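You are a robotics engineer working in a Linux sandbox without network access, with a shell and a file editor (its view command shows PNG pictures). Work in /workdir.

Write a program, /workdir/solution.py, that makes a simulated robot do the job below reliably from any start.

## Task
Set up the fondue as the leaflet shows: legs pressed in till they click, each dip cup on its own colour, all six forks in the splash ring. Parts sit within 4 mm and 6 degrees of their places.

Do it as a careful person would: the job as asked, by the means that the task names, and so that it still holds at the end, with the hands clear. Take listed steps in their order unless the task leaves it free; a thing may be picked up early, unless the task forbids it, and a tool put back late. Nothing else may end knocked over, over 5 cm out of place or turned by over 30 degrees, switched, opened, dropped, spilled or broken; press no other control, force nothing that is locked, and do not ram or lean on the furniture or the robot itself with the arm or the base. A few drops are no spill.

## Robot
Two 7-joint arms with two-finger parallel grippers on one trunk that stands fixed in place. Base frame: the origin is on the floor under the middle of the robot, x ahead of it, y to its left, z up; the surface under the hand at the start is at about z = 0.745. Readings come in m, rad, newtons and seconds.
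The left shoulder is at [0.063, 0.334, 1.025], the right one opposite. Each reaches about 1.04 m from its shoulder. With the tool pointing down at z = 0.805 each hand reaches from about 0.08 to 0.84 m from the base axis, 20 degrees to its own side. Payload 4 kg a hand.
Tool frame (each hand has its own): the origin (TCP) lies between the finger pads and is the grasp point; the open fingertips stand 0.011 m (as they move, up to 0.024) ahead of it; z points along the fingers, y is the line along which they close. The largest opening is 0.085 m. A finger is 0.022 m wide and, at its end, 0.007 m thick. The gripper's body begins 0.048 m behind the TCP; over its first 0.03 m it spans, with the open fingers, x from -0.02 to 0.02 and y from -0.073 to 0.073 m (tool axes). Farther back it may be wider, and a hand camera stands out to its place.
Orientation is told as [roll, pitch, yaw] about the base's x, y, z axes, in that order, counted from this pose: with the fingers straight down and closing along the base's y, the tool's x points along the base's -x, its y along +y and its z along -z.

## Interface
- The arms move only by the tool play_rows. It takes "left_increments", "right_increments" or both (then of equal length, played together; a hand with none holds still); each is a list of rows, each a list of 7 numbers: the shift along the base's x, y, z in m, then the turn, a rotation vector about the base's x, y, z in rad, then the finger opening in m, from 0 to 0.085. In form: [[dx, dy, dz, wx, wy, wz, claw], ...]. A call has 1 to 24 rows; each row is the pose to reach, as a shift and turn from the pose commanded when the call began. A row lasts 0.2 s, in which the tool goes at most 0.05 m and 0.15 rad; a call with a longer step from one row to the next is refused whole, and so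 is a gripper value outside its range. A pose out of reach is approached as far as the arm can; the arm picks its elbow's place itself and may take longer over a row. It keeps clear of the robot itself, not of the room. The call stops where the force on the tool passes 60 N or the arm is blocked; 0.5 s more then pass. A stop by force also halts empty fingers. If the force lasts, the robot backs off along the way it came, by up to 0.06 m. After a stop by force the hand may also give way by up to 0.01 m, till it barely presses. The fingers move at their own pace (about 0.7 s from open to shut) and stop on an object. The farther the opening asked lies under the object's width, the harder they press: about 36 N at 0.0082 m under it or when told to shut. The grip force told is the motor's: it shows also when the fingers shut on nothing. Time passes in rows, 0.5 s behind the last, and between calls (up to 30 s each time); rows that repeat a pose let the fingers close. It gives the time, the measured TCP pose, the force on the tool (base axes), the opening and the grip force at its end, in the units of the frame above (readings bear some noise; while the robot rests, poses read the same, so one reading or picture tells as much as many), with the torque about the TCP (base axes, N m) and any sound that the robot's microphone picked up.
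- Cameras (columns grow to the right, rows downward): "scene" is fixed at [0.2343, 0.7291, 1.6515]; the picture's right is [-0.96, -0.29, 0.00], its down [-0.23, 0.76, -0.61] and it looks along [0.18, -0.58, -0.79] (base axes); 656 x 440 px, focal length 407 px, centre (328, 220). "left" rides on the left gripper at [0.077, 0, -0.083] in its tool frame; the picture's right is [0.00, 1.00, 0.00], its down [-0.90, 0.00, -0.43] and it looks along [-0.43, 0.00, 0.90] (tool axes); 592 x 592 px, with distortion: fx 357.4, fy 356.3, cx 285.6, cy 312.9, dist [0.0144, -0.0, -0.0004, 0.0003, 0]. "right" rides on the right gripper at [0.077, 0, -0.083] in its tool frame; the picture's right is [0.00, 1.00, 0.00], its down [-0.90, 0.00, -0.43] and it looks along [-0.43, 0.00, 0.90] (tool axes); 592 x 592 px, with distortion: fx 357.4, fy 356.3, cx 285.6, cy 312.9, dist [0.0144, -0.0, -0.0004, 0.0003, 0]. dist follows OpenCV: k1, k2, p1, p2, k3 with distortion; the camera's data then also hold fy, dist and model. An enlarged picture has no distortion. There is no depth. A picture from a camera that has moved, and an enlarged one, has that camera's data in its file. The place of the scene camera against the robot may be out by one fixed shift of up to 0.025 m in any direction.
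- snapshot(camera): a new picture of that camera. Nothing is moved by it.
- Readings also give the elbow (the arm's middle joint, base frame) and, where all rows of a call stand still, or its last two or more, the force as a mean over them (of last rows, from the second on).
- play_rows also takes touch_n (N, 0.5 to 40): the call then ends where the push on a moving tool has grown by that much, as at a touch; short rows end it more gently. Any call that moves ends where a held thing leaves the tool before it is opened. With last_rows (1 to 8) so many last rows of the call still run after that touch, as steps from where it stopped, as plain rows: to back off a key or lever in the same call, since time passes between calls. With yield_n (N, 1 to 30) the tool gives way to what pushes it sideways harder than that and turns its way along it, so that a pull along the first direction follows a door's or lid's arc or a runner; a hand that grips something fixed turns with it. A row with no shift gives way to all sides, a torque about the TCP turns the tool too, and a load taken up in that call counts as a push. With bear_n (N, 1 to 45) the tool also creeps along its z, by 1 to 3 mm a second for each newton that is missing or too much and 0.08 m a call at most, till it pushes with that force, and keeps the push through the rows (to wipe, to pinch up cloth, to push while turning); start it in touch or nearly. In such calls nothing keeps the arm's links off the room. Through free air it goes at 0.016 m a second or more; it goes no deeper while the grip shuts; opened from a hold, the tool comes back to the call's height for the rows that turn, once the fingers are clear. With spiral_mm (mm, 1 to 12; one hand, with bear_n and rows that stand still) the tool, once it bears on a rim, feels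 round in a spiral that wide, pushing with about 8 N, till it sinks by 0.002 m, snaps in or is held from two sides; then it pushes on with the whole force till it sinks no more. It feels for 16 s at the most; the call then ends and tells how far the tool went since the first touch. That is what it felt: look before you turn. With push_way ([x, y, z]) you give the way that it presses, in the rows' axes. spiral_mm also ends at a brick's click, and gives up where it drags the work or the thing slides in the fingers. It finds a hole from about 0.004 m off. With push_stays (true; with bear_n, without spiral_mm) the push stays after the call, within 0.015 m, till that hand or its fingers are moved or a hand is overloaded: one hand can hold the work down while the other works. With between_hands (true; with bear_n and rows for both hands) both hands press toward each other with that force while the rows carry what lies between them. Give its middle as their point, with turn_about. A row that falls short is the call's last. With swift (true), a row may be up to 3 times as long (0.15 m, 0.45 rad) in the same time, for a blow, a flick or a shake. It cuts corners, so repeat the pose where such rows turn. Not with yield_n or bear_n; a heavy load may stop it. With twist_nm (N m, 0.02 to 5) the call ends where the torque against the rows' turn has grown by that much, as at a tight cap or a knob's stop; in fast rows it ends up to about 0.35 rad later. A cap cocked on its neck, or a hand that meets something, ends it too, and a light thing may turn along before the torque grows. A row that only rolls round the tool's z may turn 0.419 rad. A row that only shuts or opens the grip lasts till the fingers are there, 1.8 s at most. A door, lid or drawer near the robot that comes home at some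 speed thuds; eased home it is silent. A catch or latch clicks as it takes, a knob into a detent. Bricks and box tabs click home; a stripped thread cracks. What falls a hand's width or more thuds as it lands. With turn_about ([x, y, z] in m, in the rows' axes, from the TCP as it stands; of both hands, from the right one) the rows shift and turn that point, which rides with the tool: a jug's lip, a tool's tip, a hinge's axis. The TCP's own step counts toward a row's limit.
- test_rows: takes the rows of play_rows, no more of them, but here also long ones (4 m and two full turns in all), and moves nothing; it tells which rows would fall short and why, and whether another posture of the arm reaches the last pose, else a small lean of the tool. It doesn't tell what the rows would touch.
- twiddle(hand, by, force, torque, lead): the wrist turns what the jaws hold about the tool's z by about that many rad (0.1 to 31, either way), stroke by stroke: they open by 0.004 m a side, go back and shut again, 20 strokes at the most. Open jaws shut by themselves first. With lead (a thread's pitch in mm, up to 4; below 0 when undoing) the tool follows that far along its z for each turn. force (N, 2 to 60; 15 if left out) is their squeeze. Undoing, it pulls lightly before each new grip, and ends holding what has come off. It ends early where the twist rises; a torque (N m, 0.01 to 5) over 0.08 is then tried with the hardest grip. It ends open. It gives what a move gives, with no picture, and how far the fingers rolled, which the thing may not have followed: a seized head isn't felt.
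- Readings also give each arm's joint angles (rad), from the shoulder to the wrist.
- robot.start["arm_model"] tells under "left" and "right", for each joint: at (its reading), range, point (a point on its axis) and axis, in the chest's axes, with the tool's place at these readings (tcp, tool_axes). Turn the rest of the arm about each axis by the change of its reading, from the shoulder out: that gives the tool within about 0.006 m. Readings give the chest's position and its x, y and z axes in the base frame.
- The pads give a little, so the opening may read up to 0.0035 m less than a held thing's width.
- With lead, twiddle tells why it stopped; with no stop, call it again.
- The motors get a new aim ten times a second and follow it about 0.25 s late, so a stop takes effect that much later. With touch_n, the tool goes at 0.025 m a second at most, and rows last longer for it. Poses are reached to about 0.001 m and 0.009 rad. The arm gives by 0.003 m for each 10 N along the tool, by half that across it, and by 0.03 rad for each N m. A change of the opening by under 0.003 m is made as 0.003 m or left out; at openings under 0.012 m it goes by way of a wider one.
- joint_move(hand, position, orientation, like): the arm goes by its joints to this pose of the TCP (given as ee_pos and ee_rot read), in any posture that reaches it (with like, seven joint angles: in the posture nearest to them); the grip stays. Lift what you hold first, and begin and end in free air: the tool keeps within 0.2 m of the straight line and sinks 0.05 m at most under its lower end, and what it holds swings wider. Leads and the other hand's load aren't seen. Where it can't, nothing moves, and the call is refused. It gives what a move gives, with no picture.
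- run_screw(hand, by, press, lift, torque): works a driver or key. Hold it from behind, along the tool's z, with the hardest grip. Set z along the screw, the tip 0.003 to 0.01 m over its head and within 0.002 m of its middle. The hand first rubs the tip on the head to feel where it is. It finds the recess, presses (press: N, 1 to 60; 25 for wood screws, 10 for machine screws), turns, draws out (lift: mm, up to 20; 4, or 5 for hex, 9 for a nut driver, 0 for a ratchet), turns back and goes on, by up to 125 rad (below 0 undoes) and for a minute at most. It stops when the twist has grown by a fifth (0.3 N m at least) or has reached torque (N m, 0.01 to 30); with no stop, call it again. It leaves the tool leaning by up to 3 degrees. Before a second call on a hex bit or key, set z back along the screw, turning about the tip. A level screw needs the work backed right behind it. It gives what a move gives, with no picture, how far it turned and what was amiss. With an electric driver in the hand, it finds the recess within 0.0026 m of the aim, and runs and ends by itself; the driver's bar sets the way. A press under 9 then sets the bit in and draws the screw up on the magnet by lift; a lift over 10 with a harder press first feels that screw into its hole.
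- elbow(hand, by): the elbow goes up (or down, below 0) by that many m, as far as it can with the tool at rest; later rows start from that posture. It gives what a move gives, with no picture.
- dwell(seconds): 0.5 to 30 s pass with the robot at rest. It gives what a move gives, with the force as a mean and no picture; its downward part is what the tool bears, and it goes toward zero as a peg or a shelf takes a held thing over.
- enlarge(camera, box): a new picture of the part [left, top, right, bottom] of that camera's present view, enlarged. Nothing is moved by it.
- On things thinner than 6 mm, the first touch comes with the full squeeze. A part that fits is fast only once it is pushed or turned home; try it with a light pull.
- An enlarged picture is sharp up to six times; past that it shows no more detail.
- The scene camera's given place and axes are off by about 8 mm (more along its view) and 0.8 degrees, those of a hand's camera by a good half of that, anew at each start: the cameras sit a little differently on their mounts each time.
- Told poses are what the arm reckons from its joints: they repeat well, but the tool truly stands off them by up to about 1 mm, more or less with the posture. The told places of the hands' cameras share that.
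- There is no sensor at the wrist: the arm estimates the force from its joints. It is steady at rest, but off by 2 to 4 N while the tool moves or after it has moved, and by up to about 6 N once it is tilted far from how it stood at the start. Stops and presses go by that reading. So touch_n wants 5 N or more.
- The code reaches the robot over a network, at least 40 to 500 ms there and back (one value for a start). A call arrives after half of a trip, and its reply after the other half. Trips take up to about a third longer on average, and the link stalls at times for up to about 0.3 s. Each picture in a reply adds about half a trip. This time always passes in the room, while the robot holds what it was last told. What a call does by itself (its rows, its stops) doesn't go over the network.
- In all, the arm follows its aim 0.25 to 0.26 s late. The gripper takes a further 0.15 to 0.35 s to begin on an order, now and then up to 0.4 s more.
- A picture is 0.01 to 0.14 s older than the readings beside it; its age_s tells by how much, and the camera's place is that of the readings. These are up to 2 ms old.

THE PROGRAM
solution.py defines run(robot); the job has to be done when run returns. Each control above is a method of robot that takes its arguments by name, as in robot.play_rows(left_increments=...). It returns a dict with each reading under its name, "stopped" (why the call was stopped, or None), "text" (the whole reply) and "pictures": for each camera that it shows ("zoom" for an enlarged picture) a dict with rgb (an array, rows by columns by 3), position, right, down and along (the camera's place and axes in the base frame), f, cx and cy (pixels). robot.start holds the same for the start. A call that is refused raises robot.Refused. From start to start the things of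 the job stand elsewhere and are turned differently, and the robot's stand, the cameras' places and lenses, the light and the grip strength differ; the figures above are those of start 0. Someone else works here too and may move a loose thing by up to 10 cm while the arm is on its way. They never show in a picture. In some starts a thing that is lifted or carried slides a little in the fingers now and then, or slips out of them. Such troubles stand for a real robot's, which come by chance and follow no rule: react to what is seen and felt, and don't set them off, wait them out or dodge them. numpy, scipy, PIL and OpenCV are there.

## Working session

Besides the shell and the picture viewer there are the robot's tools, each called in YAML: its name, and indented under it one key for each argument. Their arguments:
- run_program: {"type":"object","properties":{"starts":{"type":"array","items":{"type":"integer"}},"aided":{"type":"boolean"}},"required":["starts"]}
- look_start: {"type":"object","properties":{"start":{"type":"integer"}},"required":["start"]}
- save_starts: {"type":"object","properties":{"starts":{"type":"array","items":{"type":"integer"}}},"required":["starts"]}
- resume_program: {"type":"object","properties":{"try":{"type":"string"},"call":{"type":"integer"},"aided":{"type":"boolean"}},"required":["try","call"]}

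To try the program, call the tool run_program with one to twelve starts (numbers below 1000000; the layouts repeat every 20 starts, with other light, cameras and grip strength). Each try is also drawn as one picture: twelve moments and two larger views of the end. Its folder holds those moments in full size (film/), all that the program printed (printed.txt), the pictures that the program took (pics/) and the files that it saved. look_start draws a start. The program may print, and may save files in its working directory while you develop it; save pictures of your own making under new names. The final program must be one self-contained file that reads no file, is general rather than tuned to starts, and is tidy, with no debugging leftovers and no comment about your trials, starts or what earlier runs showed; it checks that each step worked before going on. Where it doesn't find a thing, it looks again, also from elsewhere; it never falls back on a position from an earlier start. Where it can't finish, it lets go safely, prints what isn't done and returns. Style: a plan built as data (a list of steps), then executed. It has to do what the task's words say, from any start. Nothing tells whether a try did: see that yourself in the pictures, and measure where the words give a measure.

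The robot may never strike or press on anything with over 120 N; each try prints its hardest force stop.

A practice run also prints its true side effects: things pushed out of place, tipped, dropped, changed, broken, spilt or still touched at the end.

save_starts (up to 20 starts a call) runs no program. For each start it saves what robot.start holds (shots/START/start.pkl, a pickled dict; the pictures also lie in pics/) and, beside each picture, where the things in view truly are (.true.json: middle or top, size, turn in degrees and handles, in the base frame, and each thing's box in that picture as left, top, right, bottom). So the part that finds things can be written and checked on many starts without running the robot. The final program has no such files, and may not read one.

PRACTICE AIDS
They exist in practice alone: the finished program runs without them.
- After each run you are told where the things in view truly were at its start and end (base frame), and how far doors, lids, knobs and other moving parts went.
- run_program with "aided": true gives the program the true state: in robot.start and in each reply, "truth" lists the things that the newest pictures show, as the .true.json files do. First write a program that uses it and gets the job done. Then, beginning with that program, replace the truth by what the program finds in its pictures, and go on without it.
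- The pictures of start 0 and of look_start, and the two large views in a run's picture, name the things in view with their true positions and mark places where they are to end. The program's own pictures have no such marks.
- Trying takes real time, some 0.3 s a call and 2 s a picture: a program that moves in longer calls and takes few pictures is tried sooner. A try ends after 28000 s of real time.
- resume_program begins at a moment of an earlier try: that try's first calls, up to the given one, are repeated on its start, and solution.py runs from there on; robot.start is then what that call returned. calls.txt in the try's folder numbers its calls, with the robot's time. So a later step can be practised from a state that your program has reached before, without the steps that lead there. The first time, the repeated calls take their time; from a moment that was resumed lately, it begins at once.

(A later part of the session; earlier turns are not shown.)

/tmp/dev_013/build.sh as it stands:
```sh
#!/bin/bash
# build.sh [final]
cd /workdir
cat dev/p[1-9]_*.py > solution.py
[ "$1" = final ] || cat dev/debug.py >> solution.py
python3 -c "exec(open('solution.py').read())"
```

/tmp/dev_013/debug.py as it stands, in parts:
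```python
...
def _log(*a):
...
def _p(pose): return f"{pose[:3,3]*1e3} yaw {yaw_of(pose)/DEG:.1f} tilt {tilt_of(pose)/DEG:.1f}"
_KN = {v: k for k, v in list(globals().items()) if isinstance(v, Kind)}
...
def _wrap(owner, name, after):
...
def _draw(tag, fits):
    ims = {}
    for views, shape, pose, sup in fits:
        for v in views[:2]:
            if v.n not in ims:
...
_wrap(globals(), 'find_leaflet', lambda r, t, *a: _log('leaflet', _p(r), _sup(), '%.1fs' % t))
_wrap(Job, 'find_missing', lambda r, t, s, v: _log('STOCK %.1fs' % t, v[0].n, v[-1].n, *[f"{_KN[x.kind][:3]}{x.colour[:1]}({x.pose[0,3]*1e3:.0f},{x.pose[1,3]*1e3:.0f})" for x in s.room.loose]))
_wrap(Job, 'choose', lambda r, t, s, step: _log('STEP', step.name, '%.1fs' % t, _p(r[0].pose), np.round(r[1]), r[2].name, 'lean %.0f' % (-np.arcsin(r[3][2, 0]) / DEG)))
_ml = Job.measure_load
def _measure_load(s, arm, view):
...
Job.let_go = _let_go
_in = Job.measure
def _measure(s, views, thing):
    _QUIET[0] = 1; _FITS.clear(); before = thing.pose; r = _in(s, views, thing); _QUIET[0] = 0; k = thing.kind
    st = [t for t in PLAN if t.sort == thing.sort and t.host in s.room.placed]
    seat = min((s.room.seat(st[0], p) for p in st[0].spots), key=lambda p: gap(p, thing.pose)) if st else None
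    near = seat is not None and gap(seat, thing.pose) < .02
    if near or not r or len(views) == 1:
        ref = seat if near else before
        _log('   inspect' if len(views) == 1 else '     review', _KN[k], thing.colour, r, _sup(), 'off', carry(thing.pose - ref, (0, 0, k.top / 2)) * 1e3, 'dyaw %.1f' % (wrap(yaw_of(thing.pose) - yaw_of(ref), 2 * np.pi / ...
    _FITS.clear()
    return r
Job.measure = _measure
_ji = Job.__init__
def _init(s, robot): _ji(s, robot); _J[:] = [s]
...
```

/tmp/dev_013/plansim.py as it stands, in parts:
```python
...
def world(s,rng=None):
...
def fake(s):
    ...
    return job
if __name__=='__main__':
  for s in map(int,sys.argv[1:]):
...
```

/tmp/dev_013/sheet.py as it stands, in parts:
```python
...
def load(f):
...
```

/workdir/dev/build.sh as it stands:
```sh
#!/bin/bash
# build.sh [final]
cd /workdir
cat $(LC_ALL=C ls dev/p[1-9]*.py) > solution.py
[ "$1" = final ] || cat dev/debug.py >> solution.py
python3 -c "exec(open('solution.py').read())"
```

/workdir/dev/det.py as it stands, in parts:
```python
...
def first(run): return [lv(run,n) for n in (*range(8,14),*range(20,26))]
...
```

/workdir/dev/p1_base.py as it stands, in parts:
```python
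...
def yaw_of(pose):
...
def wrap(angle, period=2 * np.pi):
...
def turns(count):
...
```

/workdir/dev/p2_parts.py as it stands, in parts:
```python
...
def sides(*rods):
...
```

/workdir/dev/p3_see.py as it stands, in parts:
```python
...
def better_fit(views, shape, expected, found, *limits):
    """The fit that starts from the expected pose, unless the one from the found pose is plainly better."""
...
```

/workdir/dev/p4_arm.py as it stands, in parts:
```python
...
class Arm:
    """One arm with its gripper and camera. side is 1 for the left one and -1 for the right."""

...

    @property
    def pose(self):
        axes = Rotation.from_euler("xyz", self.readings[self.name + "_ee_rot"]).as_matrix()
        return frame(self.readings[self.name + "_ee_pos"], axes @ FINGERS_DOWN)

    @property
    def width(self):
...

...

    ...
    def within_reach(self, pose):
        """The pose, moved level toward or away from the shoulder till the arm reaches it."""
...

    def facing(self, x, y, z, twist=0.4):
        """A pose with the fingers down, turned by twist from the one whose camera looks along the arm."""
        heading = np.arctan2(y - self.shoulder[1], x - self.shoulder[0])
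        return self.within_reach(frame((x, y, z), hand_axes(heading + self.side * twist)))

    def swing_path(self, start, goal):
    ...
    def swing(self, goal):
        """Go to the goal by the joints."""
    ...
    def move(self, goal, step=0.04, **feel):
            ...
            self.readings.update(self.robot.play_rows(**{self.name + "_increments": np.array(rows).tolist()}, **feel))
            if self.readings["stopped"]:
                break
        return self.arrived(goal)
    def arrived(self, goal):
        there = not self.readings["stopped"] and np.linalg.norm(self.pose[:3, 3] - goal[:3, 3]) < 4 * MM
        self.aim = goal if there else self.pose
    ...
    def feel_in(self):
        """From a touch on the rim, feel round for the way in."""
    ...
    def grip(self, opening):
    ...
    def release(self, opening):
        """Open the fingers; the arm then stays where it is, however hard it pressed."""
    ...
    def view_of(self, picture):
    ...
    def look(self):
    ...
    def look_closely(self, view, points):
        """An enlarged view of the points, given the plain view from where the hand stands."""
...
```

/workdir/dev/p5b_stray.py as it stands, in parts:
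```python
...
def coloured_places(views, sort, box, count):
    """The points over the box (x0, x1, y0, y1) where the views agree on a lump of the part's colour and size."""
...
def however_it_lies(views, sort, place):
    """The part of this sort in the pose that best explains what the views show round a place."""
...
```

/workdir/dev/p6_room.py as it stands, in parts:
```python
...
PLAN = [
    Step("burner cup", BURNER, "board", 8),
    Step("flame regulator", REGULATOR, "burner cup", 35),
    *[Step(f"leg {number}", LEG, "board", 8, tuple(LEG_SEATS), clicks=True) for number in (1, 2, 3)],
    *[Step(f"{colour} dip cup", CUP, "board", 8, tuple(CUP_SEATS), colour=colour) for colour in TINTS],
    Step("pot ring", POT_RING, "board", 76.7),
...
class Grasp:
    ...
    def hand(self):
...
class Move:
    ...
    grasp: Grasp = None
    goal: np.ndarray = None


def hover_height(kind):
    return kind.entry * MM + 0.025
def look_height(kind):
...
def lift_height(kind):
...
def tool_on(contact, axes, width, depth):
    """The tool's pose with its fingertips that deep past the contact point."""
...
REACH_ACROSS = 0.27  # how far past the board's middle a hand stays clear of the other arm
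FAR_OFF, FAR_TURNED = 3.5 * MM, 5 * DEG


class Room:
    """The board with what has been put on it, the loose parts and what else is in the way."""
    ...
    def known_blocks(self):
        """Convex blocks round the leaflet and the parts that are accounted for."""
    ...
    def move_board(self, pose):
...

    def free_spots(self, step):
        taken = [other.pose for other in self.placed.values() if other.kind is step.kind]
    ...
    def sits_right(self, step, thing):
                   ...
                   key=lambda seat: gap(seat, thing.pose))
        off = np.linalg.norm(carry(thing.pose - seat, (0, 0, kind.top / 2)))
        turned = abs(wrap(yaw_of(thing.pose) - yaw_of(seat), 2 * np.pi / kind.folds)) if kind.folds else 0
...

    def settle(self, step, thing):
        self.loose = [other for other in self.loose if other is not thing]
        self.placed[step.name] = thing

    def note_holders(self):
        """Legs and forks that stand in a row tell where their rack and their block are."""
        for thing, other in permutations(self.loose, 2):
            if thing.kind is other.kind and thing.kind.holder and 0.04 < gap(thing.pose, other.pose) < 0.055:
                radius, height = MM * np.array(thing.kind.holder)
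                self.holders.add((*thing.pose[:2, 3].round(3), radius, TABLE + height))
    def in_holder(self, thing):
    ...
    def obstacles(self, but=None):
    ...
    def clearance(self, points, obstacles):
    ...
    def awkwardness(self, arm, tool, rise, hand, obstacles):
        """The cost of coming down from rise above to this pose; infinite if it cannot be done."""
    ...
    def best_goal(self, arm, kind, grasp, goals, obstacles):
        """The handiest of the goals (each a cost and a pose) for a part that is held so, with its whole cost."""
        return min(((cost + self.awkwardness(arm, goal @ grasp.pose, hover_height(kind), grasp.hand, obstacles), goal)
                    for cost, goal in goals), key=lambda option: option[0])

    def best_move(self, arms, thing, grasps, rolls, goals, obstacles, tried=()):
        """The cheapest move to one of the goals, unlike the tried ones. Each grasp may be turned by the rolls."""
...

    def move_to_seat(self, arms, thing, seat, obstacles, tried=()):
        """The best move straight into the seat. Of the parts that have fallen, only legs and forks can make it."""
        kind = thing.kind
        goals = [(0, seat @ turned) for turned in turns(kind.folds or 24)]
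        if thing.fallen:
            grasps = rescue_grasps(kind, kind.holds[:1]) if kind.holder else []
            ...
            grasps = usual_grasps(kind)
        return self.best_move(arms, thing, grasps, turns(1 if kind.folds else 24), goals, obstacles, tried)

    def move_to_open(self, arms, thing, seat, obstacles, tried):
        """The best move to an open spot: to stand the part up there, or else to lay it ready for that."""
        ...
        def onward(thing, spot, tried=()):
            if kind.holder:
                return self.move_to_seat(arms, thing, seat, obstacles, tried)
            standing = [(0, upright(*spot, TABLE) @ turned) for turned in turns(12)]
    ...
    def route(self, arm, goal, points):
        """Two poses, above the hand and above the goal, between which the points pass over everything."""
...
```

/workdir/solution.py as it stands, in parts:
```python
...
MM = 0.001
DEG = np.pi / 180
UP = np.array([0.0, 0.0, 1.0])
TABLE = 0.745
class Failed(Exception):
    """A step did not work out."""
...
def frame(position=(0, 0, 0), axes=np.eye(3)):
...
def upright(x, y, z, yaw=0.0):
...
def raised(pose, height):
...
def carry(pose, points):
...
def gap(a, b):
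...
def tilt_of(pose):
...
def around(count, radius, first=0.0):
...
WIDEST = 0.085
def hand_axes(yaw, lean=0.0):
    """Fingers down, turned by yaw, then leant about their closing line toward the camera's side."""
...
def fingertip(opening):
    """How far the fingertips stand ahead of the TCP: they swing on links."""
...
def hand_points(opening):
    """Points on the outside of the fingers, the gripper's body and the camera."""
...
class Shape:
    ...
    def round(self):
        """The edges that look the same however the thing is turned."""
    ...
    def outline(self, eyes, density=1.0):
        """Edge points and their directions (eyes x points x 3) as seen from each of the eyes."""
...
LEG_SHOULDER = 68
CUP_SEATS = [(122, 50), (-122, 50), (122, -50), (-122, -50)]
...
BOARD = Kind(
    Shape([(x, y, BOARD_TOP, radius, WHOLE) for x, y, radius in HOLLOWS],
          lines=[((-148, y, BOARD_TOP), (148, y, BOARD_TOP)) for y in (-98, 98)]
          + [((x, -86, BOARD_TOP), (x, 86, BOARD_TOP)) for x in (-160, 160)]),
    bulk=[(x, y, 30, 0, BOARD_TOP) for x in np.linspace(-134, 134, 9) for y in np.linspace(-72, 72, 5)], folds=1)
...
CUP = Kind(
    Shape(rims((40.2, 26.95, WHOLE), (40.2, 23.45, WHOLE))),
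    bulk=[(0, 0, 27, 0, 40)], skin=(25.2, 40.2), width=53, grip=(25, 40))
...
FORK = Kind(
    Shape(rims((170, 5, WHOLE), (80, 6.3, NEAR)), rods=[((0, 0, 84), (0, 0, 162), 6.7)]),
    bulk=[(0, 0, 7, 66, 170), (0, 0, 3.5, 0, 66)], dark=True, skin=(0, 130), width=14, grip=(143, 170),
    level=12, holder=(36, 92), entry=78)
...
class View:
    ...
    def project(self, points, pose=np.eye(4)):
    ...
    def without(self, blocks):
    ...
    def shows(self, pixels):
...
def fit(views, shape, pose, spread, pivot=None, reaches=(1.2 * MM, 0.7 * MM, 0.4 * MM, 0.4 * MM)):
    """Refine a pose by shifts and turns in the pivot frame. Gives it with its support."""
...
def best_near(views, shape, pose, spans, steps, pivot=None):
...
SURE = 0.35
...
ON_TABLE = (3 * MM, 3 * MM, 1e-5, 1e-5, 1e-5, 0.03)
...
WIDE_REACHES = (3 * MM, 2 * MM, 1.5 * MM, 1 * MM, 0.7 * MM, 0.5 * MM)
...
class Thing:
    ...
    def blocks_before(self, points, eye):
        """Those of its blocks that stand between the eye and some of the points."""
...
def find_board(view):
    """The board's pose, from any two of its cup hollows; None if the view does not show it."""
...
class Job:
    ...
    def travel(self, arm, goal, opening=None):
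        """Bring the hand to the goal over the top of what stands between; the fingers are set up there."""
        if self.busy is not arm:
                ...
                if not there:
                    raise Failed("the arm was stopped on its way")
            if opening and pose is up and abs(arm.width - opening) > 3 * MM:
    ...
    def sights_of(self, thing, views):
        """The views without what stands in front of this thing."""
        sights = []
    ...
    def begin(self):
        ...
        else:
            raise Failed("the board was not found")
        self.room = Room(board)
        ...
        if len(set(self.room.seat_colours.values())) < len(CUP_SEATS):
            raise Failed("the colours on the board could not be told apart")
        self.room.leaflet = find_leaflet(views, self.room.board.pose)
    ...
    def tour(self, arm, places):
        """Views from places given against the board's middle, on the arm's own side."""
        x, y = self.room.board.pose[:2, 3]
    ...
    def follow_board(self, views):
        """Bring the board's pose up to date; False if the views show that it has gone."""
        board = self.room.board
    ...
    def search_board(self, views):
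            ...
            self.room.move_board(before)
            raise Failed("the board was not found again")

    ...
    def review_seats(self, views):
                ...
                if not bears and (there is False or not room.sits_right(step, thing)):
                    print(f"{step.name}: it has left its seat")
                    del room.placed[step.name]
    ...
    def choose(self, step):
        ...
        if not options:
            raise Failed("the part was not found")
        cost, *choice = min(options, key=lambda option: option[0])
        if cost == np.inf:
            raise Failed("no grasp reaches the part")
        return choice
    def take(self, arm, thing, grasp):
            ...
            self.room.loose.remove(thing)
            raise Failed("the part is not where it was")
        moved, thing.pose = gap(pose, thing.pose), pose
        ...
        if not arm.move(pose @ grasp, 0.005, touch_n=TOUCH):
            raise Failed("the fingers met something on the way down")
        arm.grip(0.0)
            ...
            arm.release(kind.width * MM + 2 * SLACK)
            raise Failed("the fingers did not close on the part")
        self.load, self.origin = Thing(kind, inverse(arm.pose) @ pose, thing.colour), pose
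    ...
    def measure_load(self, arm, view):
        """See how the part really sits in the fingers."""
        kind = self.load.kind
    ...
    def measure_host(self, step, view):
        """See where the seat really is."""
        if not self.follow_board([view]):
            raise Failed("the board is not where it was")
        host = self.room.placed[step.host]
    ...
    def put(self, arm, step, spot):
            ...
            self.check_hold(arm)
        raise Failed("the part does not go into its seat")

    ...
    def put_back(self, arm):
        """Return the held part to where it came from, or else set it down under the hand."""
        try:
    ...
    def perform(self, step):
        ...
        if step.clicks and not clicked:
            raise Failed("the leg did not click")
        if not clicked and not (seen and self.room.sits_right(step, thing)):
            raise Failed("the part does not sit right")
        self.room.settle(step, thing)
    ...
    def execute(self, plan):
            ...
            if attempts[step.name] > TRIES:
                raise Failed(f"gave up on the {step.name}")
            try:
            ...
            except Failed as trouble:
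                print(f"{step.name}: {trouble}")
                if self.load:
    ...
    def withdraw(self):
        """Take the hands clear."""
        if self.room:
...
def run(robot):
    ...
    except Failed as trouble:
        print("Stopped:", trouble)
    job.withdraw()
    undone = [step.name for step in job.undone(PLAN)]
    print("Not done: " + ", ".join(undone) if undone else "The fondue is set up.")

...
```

```bash
cd /workdir; python3 - <<'EOF'
import re
p='dev/p6_room.py'; s=open(p).read()
def rep(a,b,cnt=1):
    global s
    assert s.count(a)>=1,a
    s=s.replace(a,b)
rep('''    goal: np.ndarray = None

''','''    goal: np.ndarray = None
    to_seat: bool = False

''')
rep(s[s.index('    def free_spots(self, step):'):s.index('        off = np.linalg.norm(carry(thing.pose - seat')],
'''    def seats(self, step):
        return [self.seat(step, spot) for spot in step.spots if self.seat_colours.get(spot, "") == step.colour]

    def seat_near(self, step, pose):
        return min(self.seats(step), key=lambda seat: gap(seat, pose))

    def free_seats(self, step):
        taken = [other.pose for other in self.placed.values() if other.kind is step.kind]
        return [seat for seat in self.seats(step) if all(gap(seat, pose) > AT_SEAT for pose in taken)]

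    def seats_for(self, step, thing):
        """The free seat that the thing is in already, then the farthest, so that the way to the others stays open."""
        return sorted(self.free_seats(step), key=lambda seat: (gap(seat, thing.pose) > AT_SEAT, -gap(seat, thing.pose)))

    def sits_right(self, step, thing):
        """Whether the thing is well within the task's limits of one of the step's seats."""
        kind, seat = thing.kind, self.seat_near(step, thing.pose)
''')
rep('FAR_OFF, FAR_TURNED = 3.5 * MM, 5 * DEG\n','AT_SEAT = 0.02\nFAR_OFF, FAR_TURNED = 3.5 * MM, 5 * DEG\n')
rep('''    def settle(self, step, thing):
        self.loose = [other for other in self.loose if other is not thing]
        self.placed[step.name] = thing
''','''    def settle(self, step, thing):
        self.loose.remove(thing)
        self.placed[step.name] = thing

    def missing(self):
        """How many parts of each sort are still needed and not accounted for."""
        needed = Counter(step.sort for step in PLAN if step.name not in self.placed)
        return needed - Counter(thing.sort for thing in self.loose)
''')
rep('''        return min(((cost + self.awkwardness(arm, goal @ grasp.pose, hover_height(kind), grasp.hand, obstacles), goal)
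                    for cost, goal in goals), key=lambda option: option[0])
''','''        best = np.inf, None
        for cost, goal in goals:
            if cost < best[0]:
                cost += self.awkwardness(arm, goal @ grasp.pose, hover_height(kind), grasp.hand, obstacles)
                best = (cost, goal) if cost < best[0] else best
        return best
''')
rep('''    def move_to_seat(self, arms, thing, seat, obstacles, tried=()):
        """The best move straight into the seat. Of the parts that have fallen, only legs and forks can make it."""
        kind = thing.kind
        goals = [(0, seat @ turned) for turned in turns(kind.folds or 24)]
''','''    def move_to_seat(self, arms, thing, seats, obstacles, tried=()):
        """The best move straight into a seat. Of the parts that have fallen, only legs and forks can make it."""
        kind = thing.kind
        goals = [(20 * rank, seat @ turned) for rank, seat in enumerate(seats) for turned in turns(kind.folds or 24)]
''')
rep('''        return self.best_move(arms, thing, grasps, turns(1 if kind.folds else 24), goals, obstacles, tried)
''','''        move = self.best_move(arms, thing, grasps, turns(1 if kind.folds else 24), goals, obstacles, tried)
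        return replace(move, to_seat=True)
''')
rep('def move_to_open(self, arms, thing, seat, obstacles, tried):','def move_to_open(self, arms, thing, seats, obstacles, tried):')
rep('return self.move_to_seat(arms, thing, seat, obstacles, tried)','return self.move_to_seat(arms, thing, seats, obstacles, tried)')
open(p,'w').write(s)

p='dev/p4_arm.py'; s=open(p).read()
rep('''    def facing(self, x, y, z, twist=0.4):
        """A pose with the fingers down, turned by twist from the one whose camera looks along the arm."""
        heading = np.arctan2(y - self.shoulder[1], x - self.shoulder[0])
        return self.within_reach(frame((x, y, z), hand_axes(heading + self.side * twist)))
''','''    def facing(self, x, y, z, twist=0.4, back=0.0):
        """A pose with the fingers down, turned by twist from the one whose camera looks along the arm."""
        heading = np.arctan2(y - self.shoulder[1], x - self.shoulder[0])
        return self.within_reach(frame((x, y, z), hand_axes(heading + self.side * twist)) @ frame((back, 0, 0)))
''')
rep('''    @property
    def heard_click(self):''','''    @property
    def stopped(self):
        return bool(self.readings["stopped"])

    @property
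    def heard_click(self):''')
rep('''            if self.readings["stopped"]:
                break''','''            if self.stopped:
                break''')
rep('''there = not self.readings["stopped"] and np''','''there = not self.stopped and np''')
open(p,'w').write(s)
EOF
cat > dev/p7_job.py <<'EOF'

# ---------------------------------------------------------------- doing the job

FIRST_LOOKS = [(0.42, 0.12, 1.08), (0.55, 0.05, 1.10), (0.36, -0.02, 1.10), (0.45, 0.25, 1.10)]
SURVEY = [(-0.04, 0.08, 1.08), (0.17, 0.08, 1.06), (0.2, 0.30, 1.07), (0.0, 0.33, 1.10)]
BEYOND_DOUBT, STRAY_SURE = 0.7, 0.55
TOUCH = 7
TRIES = 9


class Job:
    def __init__(self, robot):
        self.readings = dict(robot.start)
        self.arms = [Arm(robot, self.readings, "left", 1), Arm(robot, self.readings, "right", -1)]
        self.room = None
        self.busy = None  # the arm that is away from its rest
        self.move = None  # the move that it makes
        self.load = None  # the part that it holds, with its pose in the tool frame
        self.tried = []   # the arms and tool poses with which this step has been tried
        self.tours = 0

    # ------------------------------------------------------------ getting about

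    def rest_pose(self, arm):
        return arm.facing(0.33, self.room.middle + 0.44 * arm.side if self.room else 0.33 * arm.side, 1.14)

    def rest(self):
        if self.busy:
            self.travel(self.busy, self.rest_pose(self.busy))
            self.busy = None

    def travel(self, arm, goal, opening=None):
        """Bring the hand to the goal over the top of what stands between; the fingers are set up there."""
        if self.busy is not arm:
            self.rest()
            self.busy = arm
        points = hand_points(round(max(arm.width, opening or 0), 3))
        up, over = self.room.route(arm, goal, np.vstack([points, *(self.load.blocks() if self.load else [])]))
        for go, pose in ((arm.move, up), (arm.swing, over), (arm.move, goal)):
            if np.abs(pose - arm.aim).max() > 1e-4:
                there = go(pose) or (not arm.stopped and arm.move(pose))
                self.check_hold(arm)
                if not there:
                    raise Failed("the arm was stopped on its way")
            if opening and pose is up and abs(arm.width - min(opening, WIDEST)) > 3 * MM:
                arm.grip(opening)

    def check_hold(self, arm):
        if self.load and arm.width < 0.5 * self.move.grasp.width:
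            self.load = None
            raise Failed("the part has slipped out of the fingers")

    # ------------------------------------------------------------ looking

    def tour(self, arm, places):
        """Views from places given against the board's middle, on the arm's own side."""
        x, y = self.room.board.pose[:2, 3]
        views = []
        for ahead, aside, height, *twist in places:
            self.travel(arm, arm.facing(x + ahead, y + aside * arm.side, height, *twist), WIDEST)
            views.append(arm.look())
        return views

    def look_over(self):
        """Views of the whole table, each time from somewhat different places."""
        self.tours += 1
        ahead, aside = around(5, 0.05)[2 * self.tours % 5]
        places = [(x + ahead, y + aside, z, 0.4 + 0.4 * (self.tours % 3)) for x, y, z in SURVEY]
        arms = sorted(self.arms, key=lambda arm: arm is not self.busy)
        views = self.tour(arms[0], places) + self.tour(arms[1], places)
        if not self.follow_board(views):
            self.search_board(views)
        return views

    def look_round(self, place):
        """Close views of a place from all sides."""
        room, views = self.room, []
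        arm = max(self.arms, key=lambda arm: arm.side * (place[1] - room.middle) + 0.2 * (arm is self.busy))
        for twist in (0.4, 1.9, 3.4, 4.9):
            for height in np.arange(0.13, 0.3, 0.02):
                pose = arm.facing(*place + height * UP, twist, back=0.04)
                if pose is not None and room.clearance(carry(pose, hand_points(WIDEST)), room.obstacles()) > 0.03:
                    self.travel(arm, pose, WIDEST)
                    views.append(arm.look())
                    break
        if not views:
            raise Failed("the hand cannot get near enough to look")
        return views

    def sights_of(self, thing, views):
        """The views without what stands in front of this thing."""
        sights = []
        for view in views:
            eye = view.camera[:3, 3]
            points = carry(thing.pose, thing.kind.shape.outline(carry(inverse(thing.pose), eye), 0.4)[0][0])
            if view.shows(view.project(points)).any() or view is views[0]:
                blocks = [block for other in self.room.things if other is not thing and other.kind is not BOARD
                          for block in other.blocks_before(points, eye)]
                blocks += [carry(view.tool, block) for block in self.load.blocks()] if self.load else []
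                sights.append(view.without(blocks))
        return sights

    def measure(self, views, thing, twist=np.pi):
        """Bring a standing thing's pose up to date. Tells whether it is there, or None if the views cannot tell."""
        kind, views = thing.kind, self.sights_of(thing, views)
        if agreement(views, kind.shape, thing.pose)[1] < 0.3:
            return None
        pose, _ = locate(views, kind, thing.pose, 4 * MM, twist)
        pose, support = fit(views, kind.shape, pose, (2 * MM, 2 * MM, MM, 0.02, 0.02, 0.03 if kind.folds else 1e-5),
                            frame(carry(pose, (0, 0, kind.top / 2))))
        there = bool(sureness_of(views, kind, pose, support) > SURE)
        if there:
            thing.pose = pose
        return there

    # ------------------------------------------------------------ the board

    def begin(self):
        """Bring the arms into a known posture, calibrate the cameras on the board and find the parts."""
        for arm in self.arms[::-1]:
            arm.move(raised(arm.aim, max(0.0, 1.1 - arm.aim[2, 3])))
            arm.swing(self.rest_pose(arm))
        self.busy = arm = self.arms[0]
        for place in FIRST_LOOKS:
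            arm.swing(arm.facing(*place))
            board = find_board(arm.look())
            if board is not None:
                break
        else:
            raise Failed("the board was not found")
        self.room = room = Room(board)
        views = self.calibrated_views(self.arms[0]) + self.calibrated_views(self.arms[1])
        room.seat_colours = {spot: colour_of(tint(views, room.board.pose @ upright(*MM * np.array(spot), 0), 6, 8))
                             for spot in CUP_SEATS}
        if len(set(room.seat_colours.values())) < len(CUP_SEATS):
            raise Failed("the colours on the board could not be told apart")
        room.leaflet = find_leaflet(views, room.board.pose)
        self.find_standing(views)

    def calibrated_views(self, arm):
        views = self.tour(arm, [(0, 0, 1.0, 2.1), (0, 0, 1.0, 0.4)] + SURVEY)
        arm.mount, self.room.board.pose = calibrate(views, self.room.board.pose)
        return [arm.view_of(view.picture) for view in views]

    def follow_board(self, views):
        """Bring the board's pose up to date; False if the views show that it has gone."""
        board = self.room.board
        views = self.sights_of(board, views)
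        if agreement(views, BOARD.shape, board.pose)[1] < 0.1:
            return True
        found, _ = best_near(views, BOARD.shape, board.pose, (3 * MM, 3 * MM, 0, 0, 0, 0.02),
                             (0.75 * MM, 0.75 * MM, 1, 1, 1, 0.005))
        pose, support = better_fit(views, BOARD.shape, board.pose, found, (MM, MM, 1e-5, 1e-5, 1e-5, 0.005))
        if support > SURE:
            self.room.move_board(pose)
        return support > SURE

    def search_board(self, views):
        before = self.room.board.pose
        pose, _ = best_near(views, BOARD.shape, before, (0.12, 0.12, 0, 0, 0, 0.5), (6 * MM, 6 * MM, 1, 1, 1, 0.04))
        self.room.move_board(fit(views, BOARD.shape, pose, ON_TABLE, reaches=(5 * MM, *WIDE_REACHES))[0])
        if not self.follow_board(views):
            self.room.move_board(before)
            raise Failed("the board was not found again")

    # ------------------------------------------------------------ keeping track of the parts

    def find_standing(self, views):
        """Add the missing parts that stand on the table or in their holders. Gives those."""
        room = self.room
        built = [block for thing in room.placed.values() if thing is not room.board for block in thing.blocks()]
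        found = recognise([view.without(built) for view in views], room.missing(), room.table, room.loose)
        room.loose += found
        room.note_holders()
        return found

    def examine(self, sort, place):
        """Look closely at a place; if a part of this sort is there, however it lies, add it."""
        views = [view.without(self.room.known_blocks()) for view in self.look_round(place)]
        thing = however_it_lies(views, sort, place)
        if thing.sureness > STRAY_SURE:
            if not thing.fallen:
                thing.pose, _ = locate(views, thing.kind, thing.pose, 3 * MM, np.pi)
            self.room.loose.append(thing)

    def suspects(self, sort, views, known):
        """Places where a missing part may lie, the likeliest first."""
        yield from (thing.middle for thing in known if thing.sort == sort)
        views = [view.without(self.room.known_blocks()) for view in views]
        guesses = [however_it_lies(views, sort, place) for place in coloured_places(views, sort, self.room.table, 8)]
        yield from (thing.middle for thing in sorted(guesses, key=lambda thing: -thing.sureness)[:3])

    def survey(self, step):
        """Take stock after a mishap, and search for this step's part if it is missing."""
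        room, views = self.room, self.look_over()
        room.loose = [thing for thing in room.loose if thing.fallen or self.measure(views, thing) is not False]
        for seat in room.free_seats(step):
            seated = Thing(step.kind, seat, step.colour)
            if room.missing()[step.sort] and self.measure(views, seated) and self.inspect(step, seated):
                room.loose.append(seated)
        doubtful = [thing for thing in room.loose if thing.fallen and thing.sort == step.sort]
        doubtful += [thing for thing in self.find_standing(views)
                     if thing.kind.all_round and thing.sureness < BEYOND_DOUBT and not room.in_holder(thing)]
        room.loose = [thing for thing in room.loose if thing not in doubtful]
        if step.kind.all_round and room.missing()[step.sort]:
            for place in self.suspects(step.sort, views, doubtful):
                self.examine(step.sort, place)
                if not room.missing()[step.sort]:
                    break

    def inspect(self, step, thing):
        """Whether close views from all sides show the thing, and show it sitting right."""
        views = self.look_round(thing.middle)
        self.follow_board(views)
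        return self.measure(views, thing) and self.room.sits_right(step, thing)

    # ------------------------------------------------------------ handling a part

    def take(self, move):
        arm, thing, grasp, kind = move.arm, move.thing, move.grasp, move.thing.kind
        self.tried.append((arm, thing.pose @ grasp.pose))
        self.travel(arm, raised(thing.pose @ grasp.pose, look_height(kind)), grasp.opening)
        if not thing.fallen:
            pose, sureness = locate(self.sights_of(thing, [arm.look()]), kind, thing.pose, 4 * MM, 0.06)
            if sureness < SURE:
                self.room.loose.remove(thing)
                raise Failed("the part is not where it was")
            moved, thing.pose = gap(pose, thing.pose), pose
            if moved > 2 * MM:
                arm.move(raised(pose @ grasp.pose, look_height(kind) - 0.02))
        tool = thing.pose @ grasp.pose
        if not arm.move(tool, 0.005, touch_n=TOUCH):
            if arm.pose[2, 3] - tool[2, 3] > 2.5 * MM:
                raise Failed("the fingers met something on the way down")
            arm.move(raised(arm.aim, MM))
        arm.grip(0.0)
        if abs(arm.width - grasp.width) > 3 * MM + 0.04 * grasp.width:
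            arm.release(grasp.opening)
            raise Failed("the fingers did not close on the part")
        self.move, self.load = move, Thing(kind, inverse(arm.pose) @ thing.pose, thing.colour)
        self.room.loose.remove(thing)
        arm.move(raised(arm.aim, lift_height(kind)), 0.02)
        self.check_hold(arm)

    def measure_load(self, arm, view):
        """See how the part really sits in the fingers."""
        kind = self.load.kind
        shape = kind.in_hand or (kind.all_round if self.move.thing.fallen else kind.shape)
        pose = view.tool @ self.load.pose
        pivot = view.tool @ frame((0, 0, fingertip(arm.width) - np.ptp(kind.grip) / 2 * MM))
        views = [view]
        if kind.in_hand:
            view = copy(view)
            view.clear, view.slopes = np.ones_like(view.clear), {}
            views = [view, arm.look_closely(view, carry(pose, [(0, 0, 0), (0, 0, 0.4 * kind.top)]))]
        spans = (5 * MM + 7 * MM * np.sin(tilt_of(self.load.pose)), 0, 12 * MM, 0, 0.14, 0)
        steps = (MM, 1, MM, 1, 1.5 * MM / max(kind.top, kind.radius), 1)
        slid, _ = best_near(views[:1], shape, pose, spans, steps, pivot)
        spread = (2 * MM, MM, 2 * MM, 0.015, 0.03, 0.015 if kind.folds or self.move.thing.fallen else 1e-5)
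        pose, support = better_fit(views, shape, pose, slid, spread, pivot, WIDE_REACHES[2:] + (0.4 * MM,))
        if support > SURE:
            self.load.pose = inverse(view.tool) @ pose

    def measure_host(self, step, view):
        """See where the seat really is."""
        if not self.follow_board([view]):
            raise Failed("the board is not where it was")
        host = self.room.placed[step.host]
        if host is not self.room.board:
            pose, support = fit(self.sights_of(host, [view]), host.kind.shape, host.pose,
                                (MM, MM, 1e-5, 1e-5, 1e-5, 0.01 if host.kind.folds else 1e-5))
            if support > SURE:
                host.pose = pose

    def lower(self, arm, goal):
        """Lower the held part to the goal, till it touches."""
        kind, tool = self.load.kind, goal @ inverse(self.load.pose)
        if arm.move(raised(tool, (kind.entry + 8) * MM), 0.01):
            arm.move(raised(tool, -6 * MM), 0.005 if kind is FORK else 0.003, touch_n=TOUCH)
        self.check_hold(arm)

    def put(self, arm, step, goal):
        """Bring the held part into the seat at the goal."""
        kind, room = step.kind, self.room
        turned = inverse(room.seat_near(step, goal)) @ goal

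        def seat():
            return room.seat_near(step, goal) @ turned

        def height_left():
            return carry(arm.pose @ self.load.pose - seat(), (0, 0, kind.top / 2))[2]

        self.travel(arm, raised(seat(), hover_height(kind)) @ inverse(self.load.pose))
        for attempt in range(4):
            view = arm.look()
            self.measure_load(arm, view)
            self.measure_host(step, view)
            self.lower(arm, seat())
            if height_left() > 4 * MM and attempt > 1 and kind is not FORK:
                arm.feel_in()
            if height_left() < 4 * MM:
                return
            arm.move(raised(arm.aim, hover_height(kind) - height_left()), 0.02)
            self.check_hold(arm)
        raise Failed("the part does not go into its seat")

    def press_home(self, arm):
        """Press the held leg in till it clicks; if it slides in upright fingers, press on its shoulder."""
        leg = arm.pose @ self.load.pose
        if not arm.heard_click:
            arm.move(raised(arm.aim, -0.018), 0.0015, touch_n=20)
        clicked = arm.heard_click
        for force in (24, 36):
            if not clicked and not self.move.thing.fallen:
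                arm.release(self.move.grasp.opening)
                over_shoulder = tool_on(carry(leg, (LEG_SHOULDER + 5) * MM * UP), arm.aim[:3, :3], 0, 0)
                arm.move(over_shoulder, 0.01)
                arm.grip(0.0)
                arm.move(raised(arm.aim, -0.036), 0.0015, touch_n=force)
                clicked = arm.heard_click
        self.load.pose = inverse(arm.pose) @ leg
        return clicked

    def let_go(self, arm):
        thing, self.load = replace(self.load, pose=arm.pose @ self.load.pose), None
        arm.release(self.move.grasp.opening)
        self.room.loose.append(thing)
        arm.move(raised(arm.aim, look_height(thing.kind)), 0.02)
        return thing

    def set_down(self, arm, goal):
        self.travel(arm, raised(goal, hover_height(self.load.kind)) @ inverse(self.load.pose))
        self.measure_load(arm, arm.look())
        self.lower(arm, goal)
        return self.let_go(arm)

    def put_back(self, arm):
        """Return the held part to where it came from, or else set it down under the hand."""
        try:
            self.set_down(arm, self.move.thing.pose)
        except Failed:
            if self.load:
                arm.move(raised(arm.aim, TABLE - arm.aim[2, 3]), 0.005, touch_n=TOUCH)
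                self.let_go(arm)

    # ------------------------------------------------------------ one step

    def choose(self, step, things):
        """The next move for a step. A part that has fallen or is half in its seat comes first."""
        room, options = self.room, []
        for thing in things:
            plan = self.arms, thing, room.seats_for(step, thing), room.obstacles(but=thing), self.tried
            move = room.move_to_seat(*plan)
            if move.cost == np.inf and (thing.fallen or len(things) == 1):
                move = room.move_to_open(*plan)
            urgent = thing.fallen or gap(room.seat_near(step, thing.pose), thing.pose) < AT_SEAT
            options += [(not urgent, move.cost, move)] if move.cost < np.inf else []
        if not options:
            raise Failed("no grasp reaches the part" if things else "the part was not found")
        return min(options, key=lambda option: option[:2])[2]

    def advance(self, step):
        """Make one move: bring the step's part into its seat, or at least into a handier pose."""
        room = self.room
        things = [thing for thing in room.loose if thing.sort == step.sort]
        for thing in things:
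            if not step.clicks and room.sits_right(step, thing):
                return room.settle(step, thing)
        move = self.choose(step, things)
        self.take(move)
        arm = move.arm
        if not move.to_seat:
            thing = self.set_down(arm, move.goal)
            room.loose.remove(thing)
            return self.examine(thing.sort, thing.middle)
        self.put(arm, step, move.goal)
        clicked = step.clicks and self.press_home(arm)
        thing = self.let_go(arm)
        views = [arm.look()]
        plain = self.measure(views, thing, 0.15) and turned_so(self.sights_of(thing, views), thing.kind, thing.pose)
        if step.clicks and not clicked:
            raise Failed("the leg did not click")
        if not (clicked or (plain and room.sits_right(step, thing)) or self.inspect(step, thing)):
            raise Failed("the part does not sit right")
        room.settle(step, thing)

    def accomplish(self, step):
        """Keep at a step till it is done, and take stock after each mishap."""
        self.tried, mishap = [], False
        for _ in range(TRIES):
            try:
                if mishap:
                    self.survey(step)
                mishap = False
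                self.advance(step)
            except Failed as trouble:
                print(f"{step.name}: {trouble}")
                mishap = True
                if self.load:
                    self.put_back(self.busy)
            if step.name in self.room.placed:
                return
        raise Failed(f"gave up on the {step.name}")

    # ------------------------------------------------------------ the whole job

    def undone(self, plan):
        return [step for step in plan if not self.room or step.name not in self.room.placed]

    def review(self, plan):
        """Strike off the cups and forks that have left their seats."""
        room, views = self.room, self.look_over()
        for step in plan:
            thing = room.placed[step.name]
            if step.kind in (CUP, FORK):
                in_order = self.measure(views, thing) is not False and room.sits_right(step, thing)
                if not (in_order or self.inspect(step, thing)):
                    print(f"{step.name}: it has left its seat")
                    del room.placed[step.name]

    def execute(self, plan):
        """Do the steps in their order, then look the result over and repeat what has come undone."""
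        self.begin()
        for _ in range(3):
            if self.undone(plan):
                for step in self.undone(plan):
                    self.accomplish(step)
                self.review(plan)

    def withdraw(self):
        """Take the hands clear."""
        if self.room:
            try:
                self.rest()
            except Failed:
                self.busy.move(raised(self.busy.aim, 0.15))


def run(robot):
    job = Job(robot)
    try:
        job.execute(PLAN)
    except Failed as trouble:
        print("Stopped:", trouble)
    job.withdraw()
    undone = [step.name for step in job.undone(PLAN)]
    print("Not done: " + ", ".join(undone) if undone else "The fondue is set up.")
EOF
dev/build.sh final && wc -l solution.py
```

```text
1650 solution.py
```

```bash
cd /workdir; python3 - <<'EOF'
def edit(p,*pairs):
    s=open(p).read()
    for a,b in pairs:
        assert s.count(a)==1,(p,a,s.count(a))
        s=s.replace(a,b)
    open(p,'w').write(s)
edit('dev/p7_job.py',
('''                    del room.placed[step.name]
''','''                    del room.placed[step.name]
                    room.loose += [] if room.sits_right(step, thing) else [thing]
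'''),
('''        there = bool(sureness_of(views, kind, pose, support) > SURE)
        if there:
            thing.pose = pose
        return there
''','''        thing.sureness = sureness_of(views, kind, pose, support)
        if thing.sureness > SURE:
            thing.pose = pose
        return bool(thing.sureness > SURE)
'''),
('''            if room.missing()[step.sort] and self.measure(views, seated) and self.inspect(step, seated):
                room.loose.append(seated)
''','''            if room.missing()[step.sort] and self.measure(views, seated) and self.inspect(step, seated):
                room.loose += [seated] if seated.sureness > STRAY_SURE else []
'''))
s=open('dev/debug.py').read()
a=s.index("_wrap(Job, 'find_missing'"); b=s.index("_ml = Job.measure_load")
s=s[:a]+'''def _t(x): return f"{_KN[x.kind][:3]}{x.colour[:1]}({x.pose[0,3]*1e3:.0f},{x.pose[1,3]*1e3:.0f} s{x.sureness:.2f}{' FALLEN' if x.fallen else ''})"
_wrap(Job, 'find_standing', lambda r, t, s, v: _log('STOCK %.1fs' % t, v[0].n, v[-1].n, 'new:', *map(_t, r), '| old:', *[_t(x) for x in s.room.loose if x not in r]))
def _mv(m):
    a, b = m.thing.pose @ m.grasp.pose, m.goal @ m.grasp.pose
    return f"{m.arm.name} cost {m.cost:.1f} lean {np.arccos(-a[2,2])/DEG:.0f}->{np.arccos(-b[2,2])/DEG:.0f} w {m.grasp.width*1e3:.0f} {'seat' if m.to_seat else 'OPEN'} {_p(m.goal)}"
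_wrap(Job, 'choose', lambda r, t, s, step, things: _log('STEP', step.name, '%.1fs' % t, _p(r.thing.pose), _mv(r)))
_wrap(globals(), 'however_it_lies', lambda r, t, v, sort, place: _log('   lies', len(v), 'views', v[0].n, '%.1fs' % t, place * 1e3, '->', r.middle * 1e3, 'yaw %.0f tilt %.1f sure %.2f' % (yaw_of(r.pose) / DEG, tilt_of(r.pose) / DEG, r.sureness), _draw('lies', _FITS[-1:]) if len(v) < 5 else ''))
'''+s[b:]
a=s.index("_in = Job.measure\n"); b=s.index("_ji = Job.__init__")
s=s[:a]+'''_in = Job.measure
def _measure(s, views, thing, *twist):
    _QUIET[0] = 1; _FITS.clear(); before = thing.pose; r = _in(s, views, thing, *twist); _QUIET[0] = 0; k = thing.kind
    st = [t for t in PLAN if t.sort == thing.sort and t.host in s.room.placed]
    seat = s.room.seat_near(st[0], thing.pose) if st else None
    near = seat is not None and gap(seat, thing.pose) < .02
    if near or not r or len(views) == 1:
        ref = seat if near else before
        _log('   inspect' if len(views) == 1 else '   INSPECT4' if len(views) < 5 else '     review', _KN[k], thing.colour, r, 'sure %.2f' % thing.sureness, 'off', carry(thing.pose - ref, (0, 0, k.top / 2)) * 1e3, 'dyaw %.1f' % (wrap(yaw_of(thing.pose) - yaw_of(ref), 2 * np.pi / k.folds) / DEG) if k.folds else '', 'tilt %.1f' % (tilt_of(thing.pose) / DEG), _draw('insp', _FITS[-1:]) if len(views) < 5 else '')
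    _FITS.clear()
    return r
Job.measure = _measure
'''+s[b:]
s=s.replace("for v in views[:2]:","for v in views[:4]:")
open('dev/debug.py','w').write(s)

s=open('dev/plansim.py').read()
s=s.replace("dev/p[1-9]_*.py","dev/p[1-9]*.py").replace("sorted(glob.glob('dev/p[1-9]*.py'))","sorted(glob.glob('dev/p[1-9]*.py'))")
a=s.index("if __name__")
s=s[:a]+'''def carry_out(job,move):
    room=job.room; thing,arm,grasp=move.thing,move.arm,move.grasp; k=thing.kind
    job.travel(arm,raised(thing.pose@grasp.pose,look_height(k)),grasp.opening); arm.grip(grasp.width); arm.move(raised(thing.pose@grasp.pose,lift_height(k)))
    room.loose.remove(thing); job.load=Thing(k,inverse(grasp.pose)); job.move=move
    job.travel(arm,raised(move.goal,hover_height(k))@grasp.pose); job.load=None; arm.grip(grasp.opening); arm.move(raised(move.goal@grasp.pose,look_height(k)))
    t=Thing(k,move.goal,thing.colour); room.loose.append(t); return t
def tag(move):
    a,b=move.thing.pose@move.grasp.pose,move.goal@move.grasp.pose
    return f"{move.arm.name[0]}{np.arccos(-a[2,2])/DEG:.0f}"+(f">{np.arccos(-b[2,2])/DEG:.0f}" if move.thing.fallen else '')+('' if move.to_seat else 'OPEN')+(f"({move.cost:.0f})" if move.cost>4 else '')
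def do_step(job,step,out):
    room=job.room
    for _ in range(4):
        move=job.choose(step,[t for t in room.loose if t.sort==step.sort]); t=carry_out(job,move)
        out.append(f"{step.name[:2]}:"+tag(move))
        if move.to_seat: return room.settle(step,t)
    raise Failed('loops')
if __name__=='__main__':
  for s in map(int,sys.argv[1:]):
    job=fake(s); room=job.room=world(s); out=[]; t0=time.time()
    for a in job.arms: a.aim=job.rest_pose(a)
    for step in PLAN:
        try:
            if not any(t.sort==step.sort for t in room.loose): out.append(step.name+' unseen'); room.placed[step.name]=Thing(step.kind,room.free_seats(step)[0]); continue
            do_step(job,step,out)
        except Failed as e:
            out.append(f'[{step.name} FAILED {e} load={bool(job.load)}]'); job.load=None; room.placed[step.name]=Thing(step.kind,room.free_seats(step)[0])
    print(s,'%.0fs'%(time.time()-t0),*out,flush=True)
'''
open('dev/plansim.py','w').write(s)
EOF
dev/build.sh; (python3 dev/plansim.py 0 1 2 3 4 5 6 7 8 9 > /tmp/ps1 2>&1 &  python3 dev/plansim.py 10 11 12 13 14 15 16 17 18 19 > /tmp/ps2 2>&1; wait); cat /tmp/ps1 /tmp/ps2
```

```text
0 4s bu:l10 fl:l0 le:l0 le:l0 le:l0 wh:r0 bl:l0 ye:l0 gr:l0 po:l0 po:l0 sp:l0 fo:r0 fo:r0 fo:r0 fo:r0 fo:r0 fo:r0
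1 4s bu:l20 fl:l0 le:l0 le:l0 le:l0 wh:l0 bl:l0 ye:l0 gr:l0 po:l0 po:l0 sp:l0 fo:r10 fo:r10 fo:r10 fo:r0 fo:r0 fo:r0
2 5s bu:l0 fl:l0 le:l0 le:l0 le:l0 wh:r0 bl:l0 ye:l0 gr:l0 po:l0 po:l0 sp:l0 fo:r10 fo:r10 fo:r10 fo:r0 fo:r10 fo:r0
3 5s bu:l10 fl:l0 le:l0 le:l0 le:l0 wh:r0 bl:l0 ye:r0 gr:l0 po:l0 po:r0 sp:l0 fo:r10 fo:r0 fo:r10 fo:r0 fo:r0 fo:r0
4 4s bu:l0 fl:l0 le:l0 le:l0 le:l0 wh:r0 bl:l10 ye:l0 gr:l0 po:l0 po:r0 sp:l0 fo:r10 fo:r0 fo:r10 fo:r0 fo:r10 fo:r0
5 4s bu:l10 fl:l0 le:l0 le:l0 le:l0 wh:r20 bl:l0 ye:l0 gr:l0 po:l0 po:l0 sp:l0 fo:l10 fo:l20 fo:r0 fo:r20 fo:r10 fo:r10
6 4s bu:l0 fl:l10 le:l0 le:l0 le:l0 wh:r0 bl:l0 ye:l0 gr:l10 po:l0 po:l0 sp:l0 fo:l10 fo:l10 fo:r10 fo:r0 fo:r0 fo:r0
7 4s bu:l0 fl:l0 le:l0 le:l0 le:l0 wh:r0 bl:r0 ye:l20 gr:r0 po:l0 po:r0 sp:l0 fo:r0 fo:r0 fo:r0 fo:r0 fo:r0 fo:r0
8 4s bu:l10 fl:l0 le:l0 le:l0 le:l0 wh:r0 bl:l0 ye:l0 gr:l0 po:l0 po:r0 sp:l0 fo:r0 fo:r0 fo:r0 fo:r0 fo:r0 fo:r0
9 4s bu:l10 fl:l30(5) le:l0 le:l0 le:l0 wh:r0 bl:r0 ye:l0 gr:r0 po:l0 po:r0 sp:l0 fo:r0 fo:r0 fo:r0 fo:r0 fo:r0 fo:r0
10 4s bu:l0 fl:l0 le:l0 le:l0 le:l10 wh:r0 bl:r0 ye:r10 gr:r0 po:l0 po:r0 sp:l0 fo:r10 fo:r10 fo:r10 fo:r0 fo:r10 fo:r0
/workdir/dev/plansim.py:41: RuntimeWarning: invalid value encountered in arccos
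  return f"{move.arm.name[0]}{np.arccos(-a[2,2])/DEG:.0f}"+(f">{np.arccos(-b[2,2])/DEG:.0f}" if move.thing.fallen else '')+('' if move.to_seat else 'OPEN')+(f"({move.cost:.0f})" if move.cost>4 else '')
11 5s bu:l0 fl:l0 le:l0 le:l0 le:l0 wh:r0 bl:l0 ye:l0 gr:l0 po:lnan po:r0 sp:l0 fo:r10 fo:r0 fo:r10 fo:r0 fo:r0 fo:r0
12 5s bu:l0 fl:l0 le:l0 le:l0 le:l10 wh:r10 bl:l0 ye:r10 gr:l10 po:l0 po:rnan sp:l20 fo:r20 fo:r10 fo:r20 fo:r20 fo:r20 fo:r10
13 5s bu:l10 fl:l0 le:l0 le:l0 le:l0 wh:r0 bl:l20 ye:r0 gr:r0 po:l0 po:r0 sp:l0 fo:r0 fo:r0 fo:r0 fo:r0 fo:r0 fo:r0
14 4s bu:l10 fl:l0 le:l0 le:l0 le:l0 wh:r0 bl:l10 ye:l0 gr:l0 po:l0 po:l0 sp:l0 fo:r10 fo:r0 fo:r10 fo:r0 fo:r0 fo:r0
15 4s bu:l10 fl:l0 le:l0 le:l0 le:l0 wh:l0 bl:l0 ye:l0 gr:l0 po:l0 po:r0 sp:l0 fo:r10 fo:r10 fo:r10 fo:r10 fo:r10 fo:r10
16 5s bu:l10 fl:l20 le:l0 le:l0 le:l0 wh:r10 bl:l0 ye:l0 gr:l0 po:l0 po:r0 sp:l0 fo:l10 fo:l10 fo:r10 fo:r0 fo:r10 fo:r0
17 4s bu:l10 fl:l0 le:l0 le:l0 le:l0 wh:r0 bl:r0 ye:r0 gr:r0 po:l0 po:r0 sp:l0 fo:r0 fo:r0 fo:r10 fo:r0 fo:r0 fo:r0
18 4s bu:l10 fl:l0 le:l0 le:l0 le:l0 wh:r0 bl:r0 ye:l0 gr:l0 po:l0 po:r0 sp:l0 fo:r0 fo:r0 fo:r0 fo:r0 fo:r0 fo:r0
19 4s bu:l10 fl:l0 le:l0 le:l0 le:l0 wh:r0 bl:l0 ye:l0 gr:l0 po:l0 po:l0 sp:l0 fo:r10 fo:r0 fo:r10 fo:r0 fo:r10 fo:r0
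```

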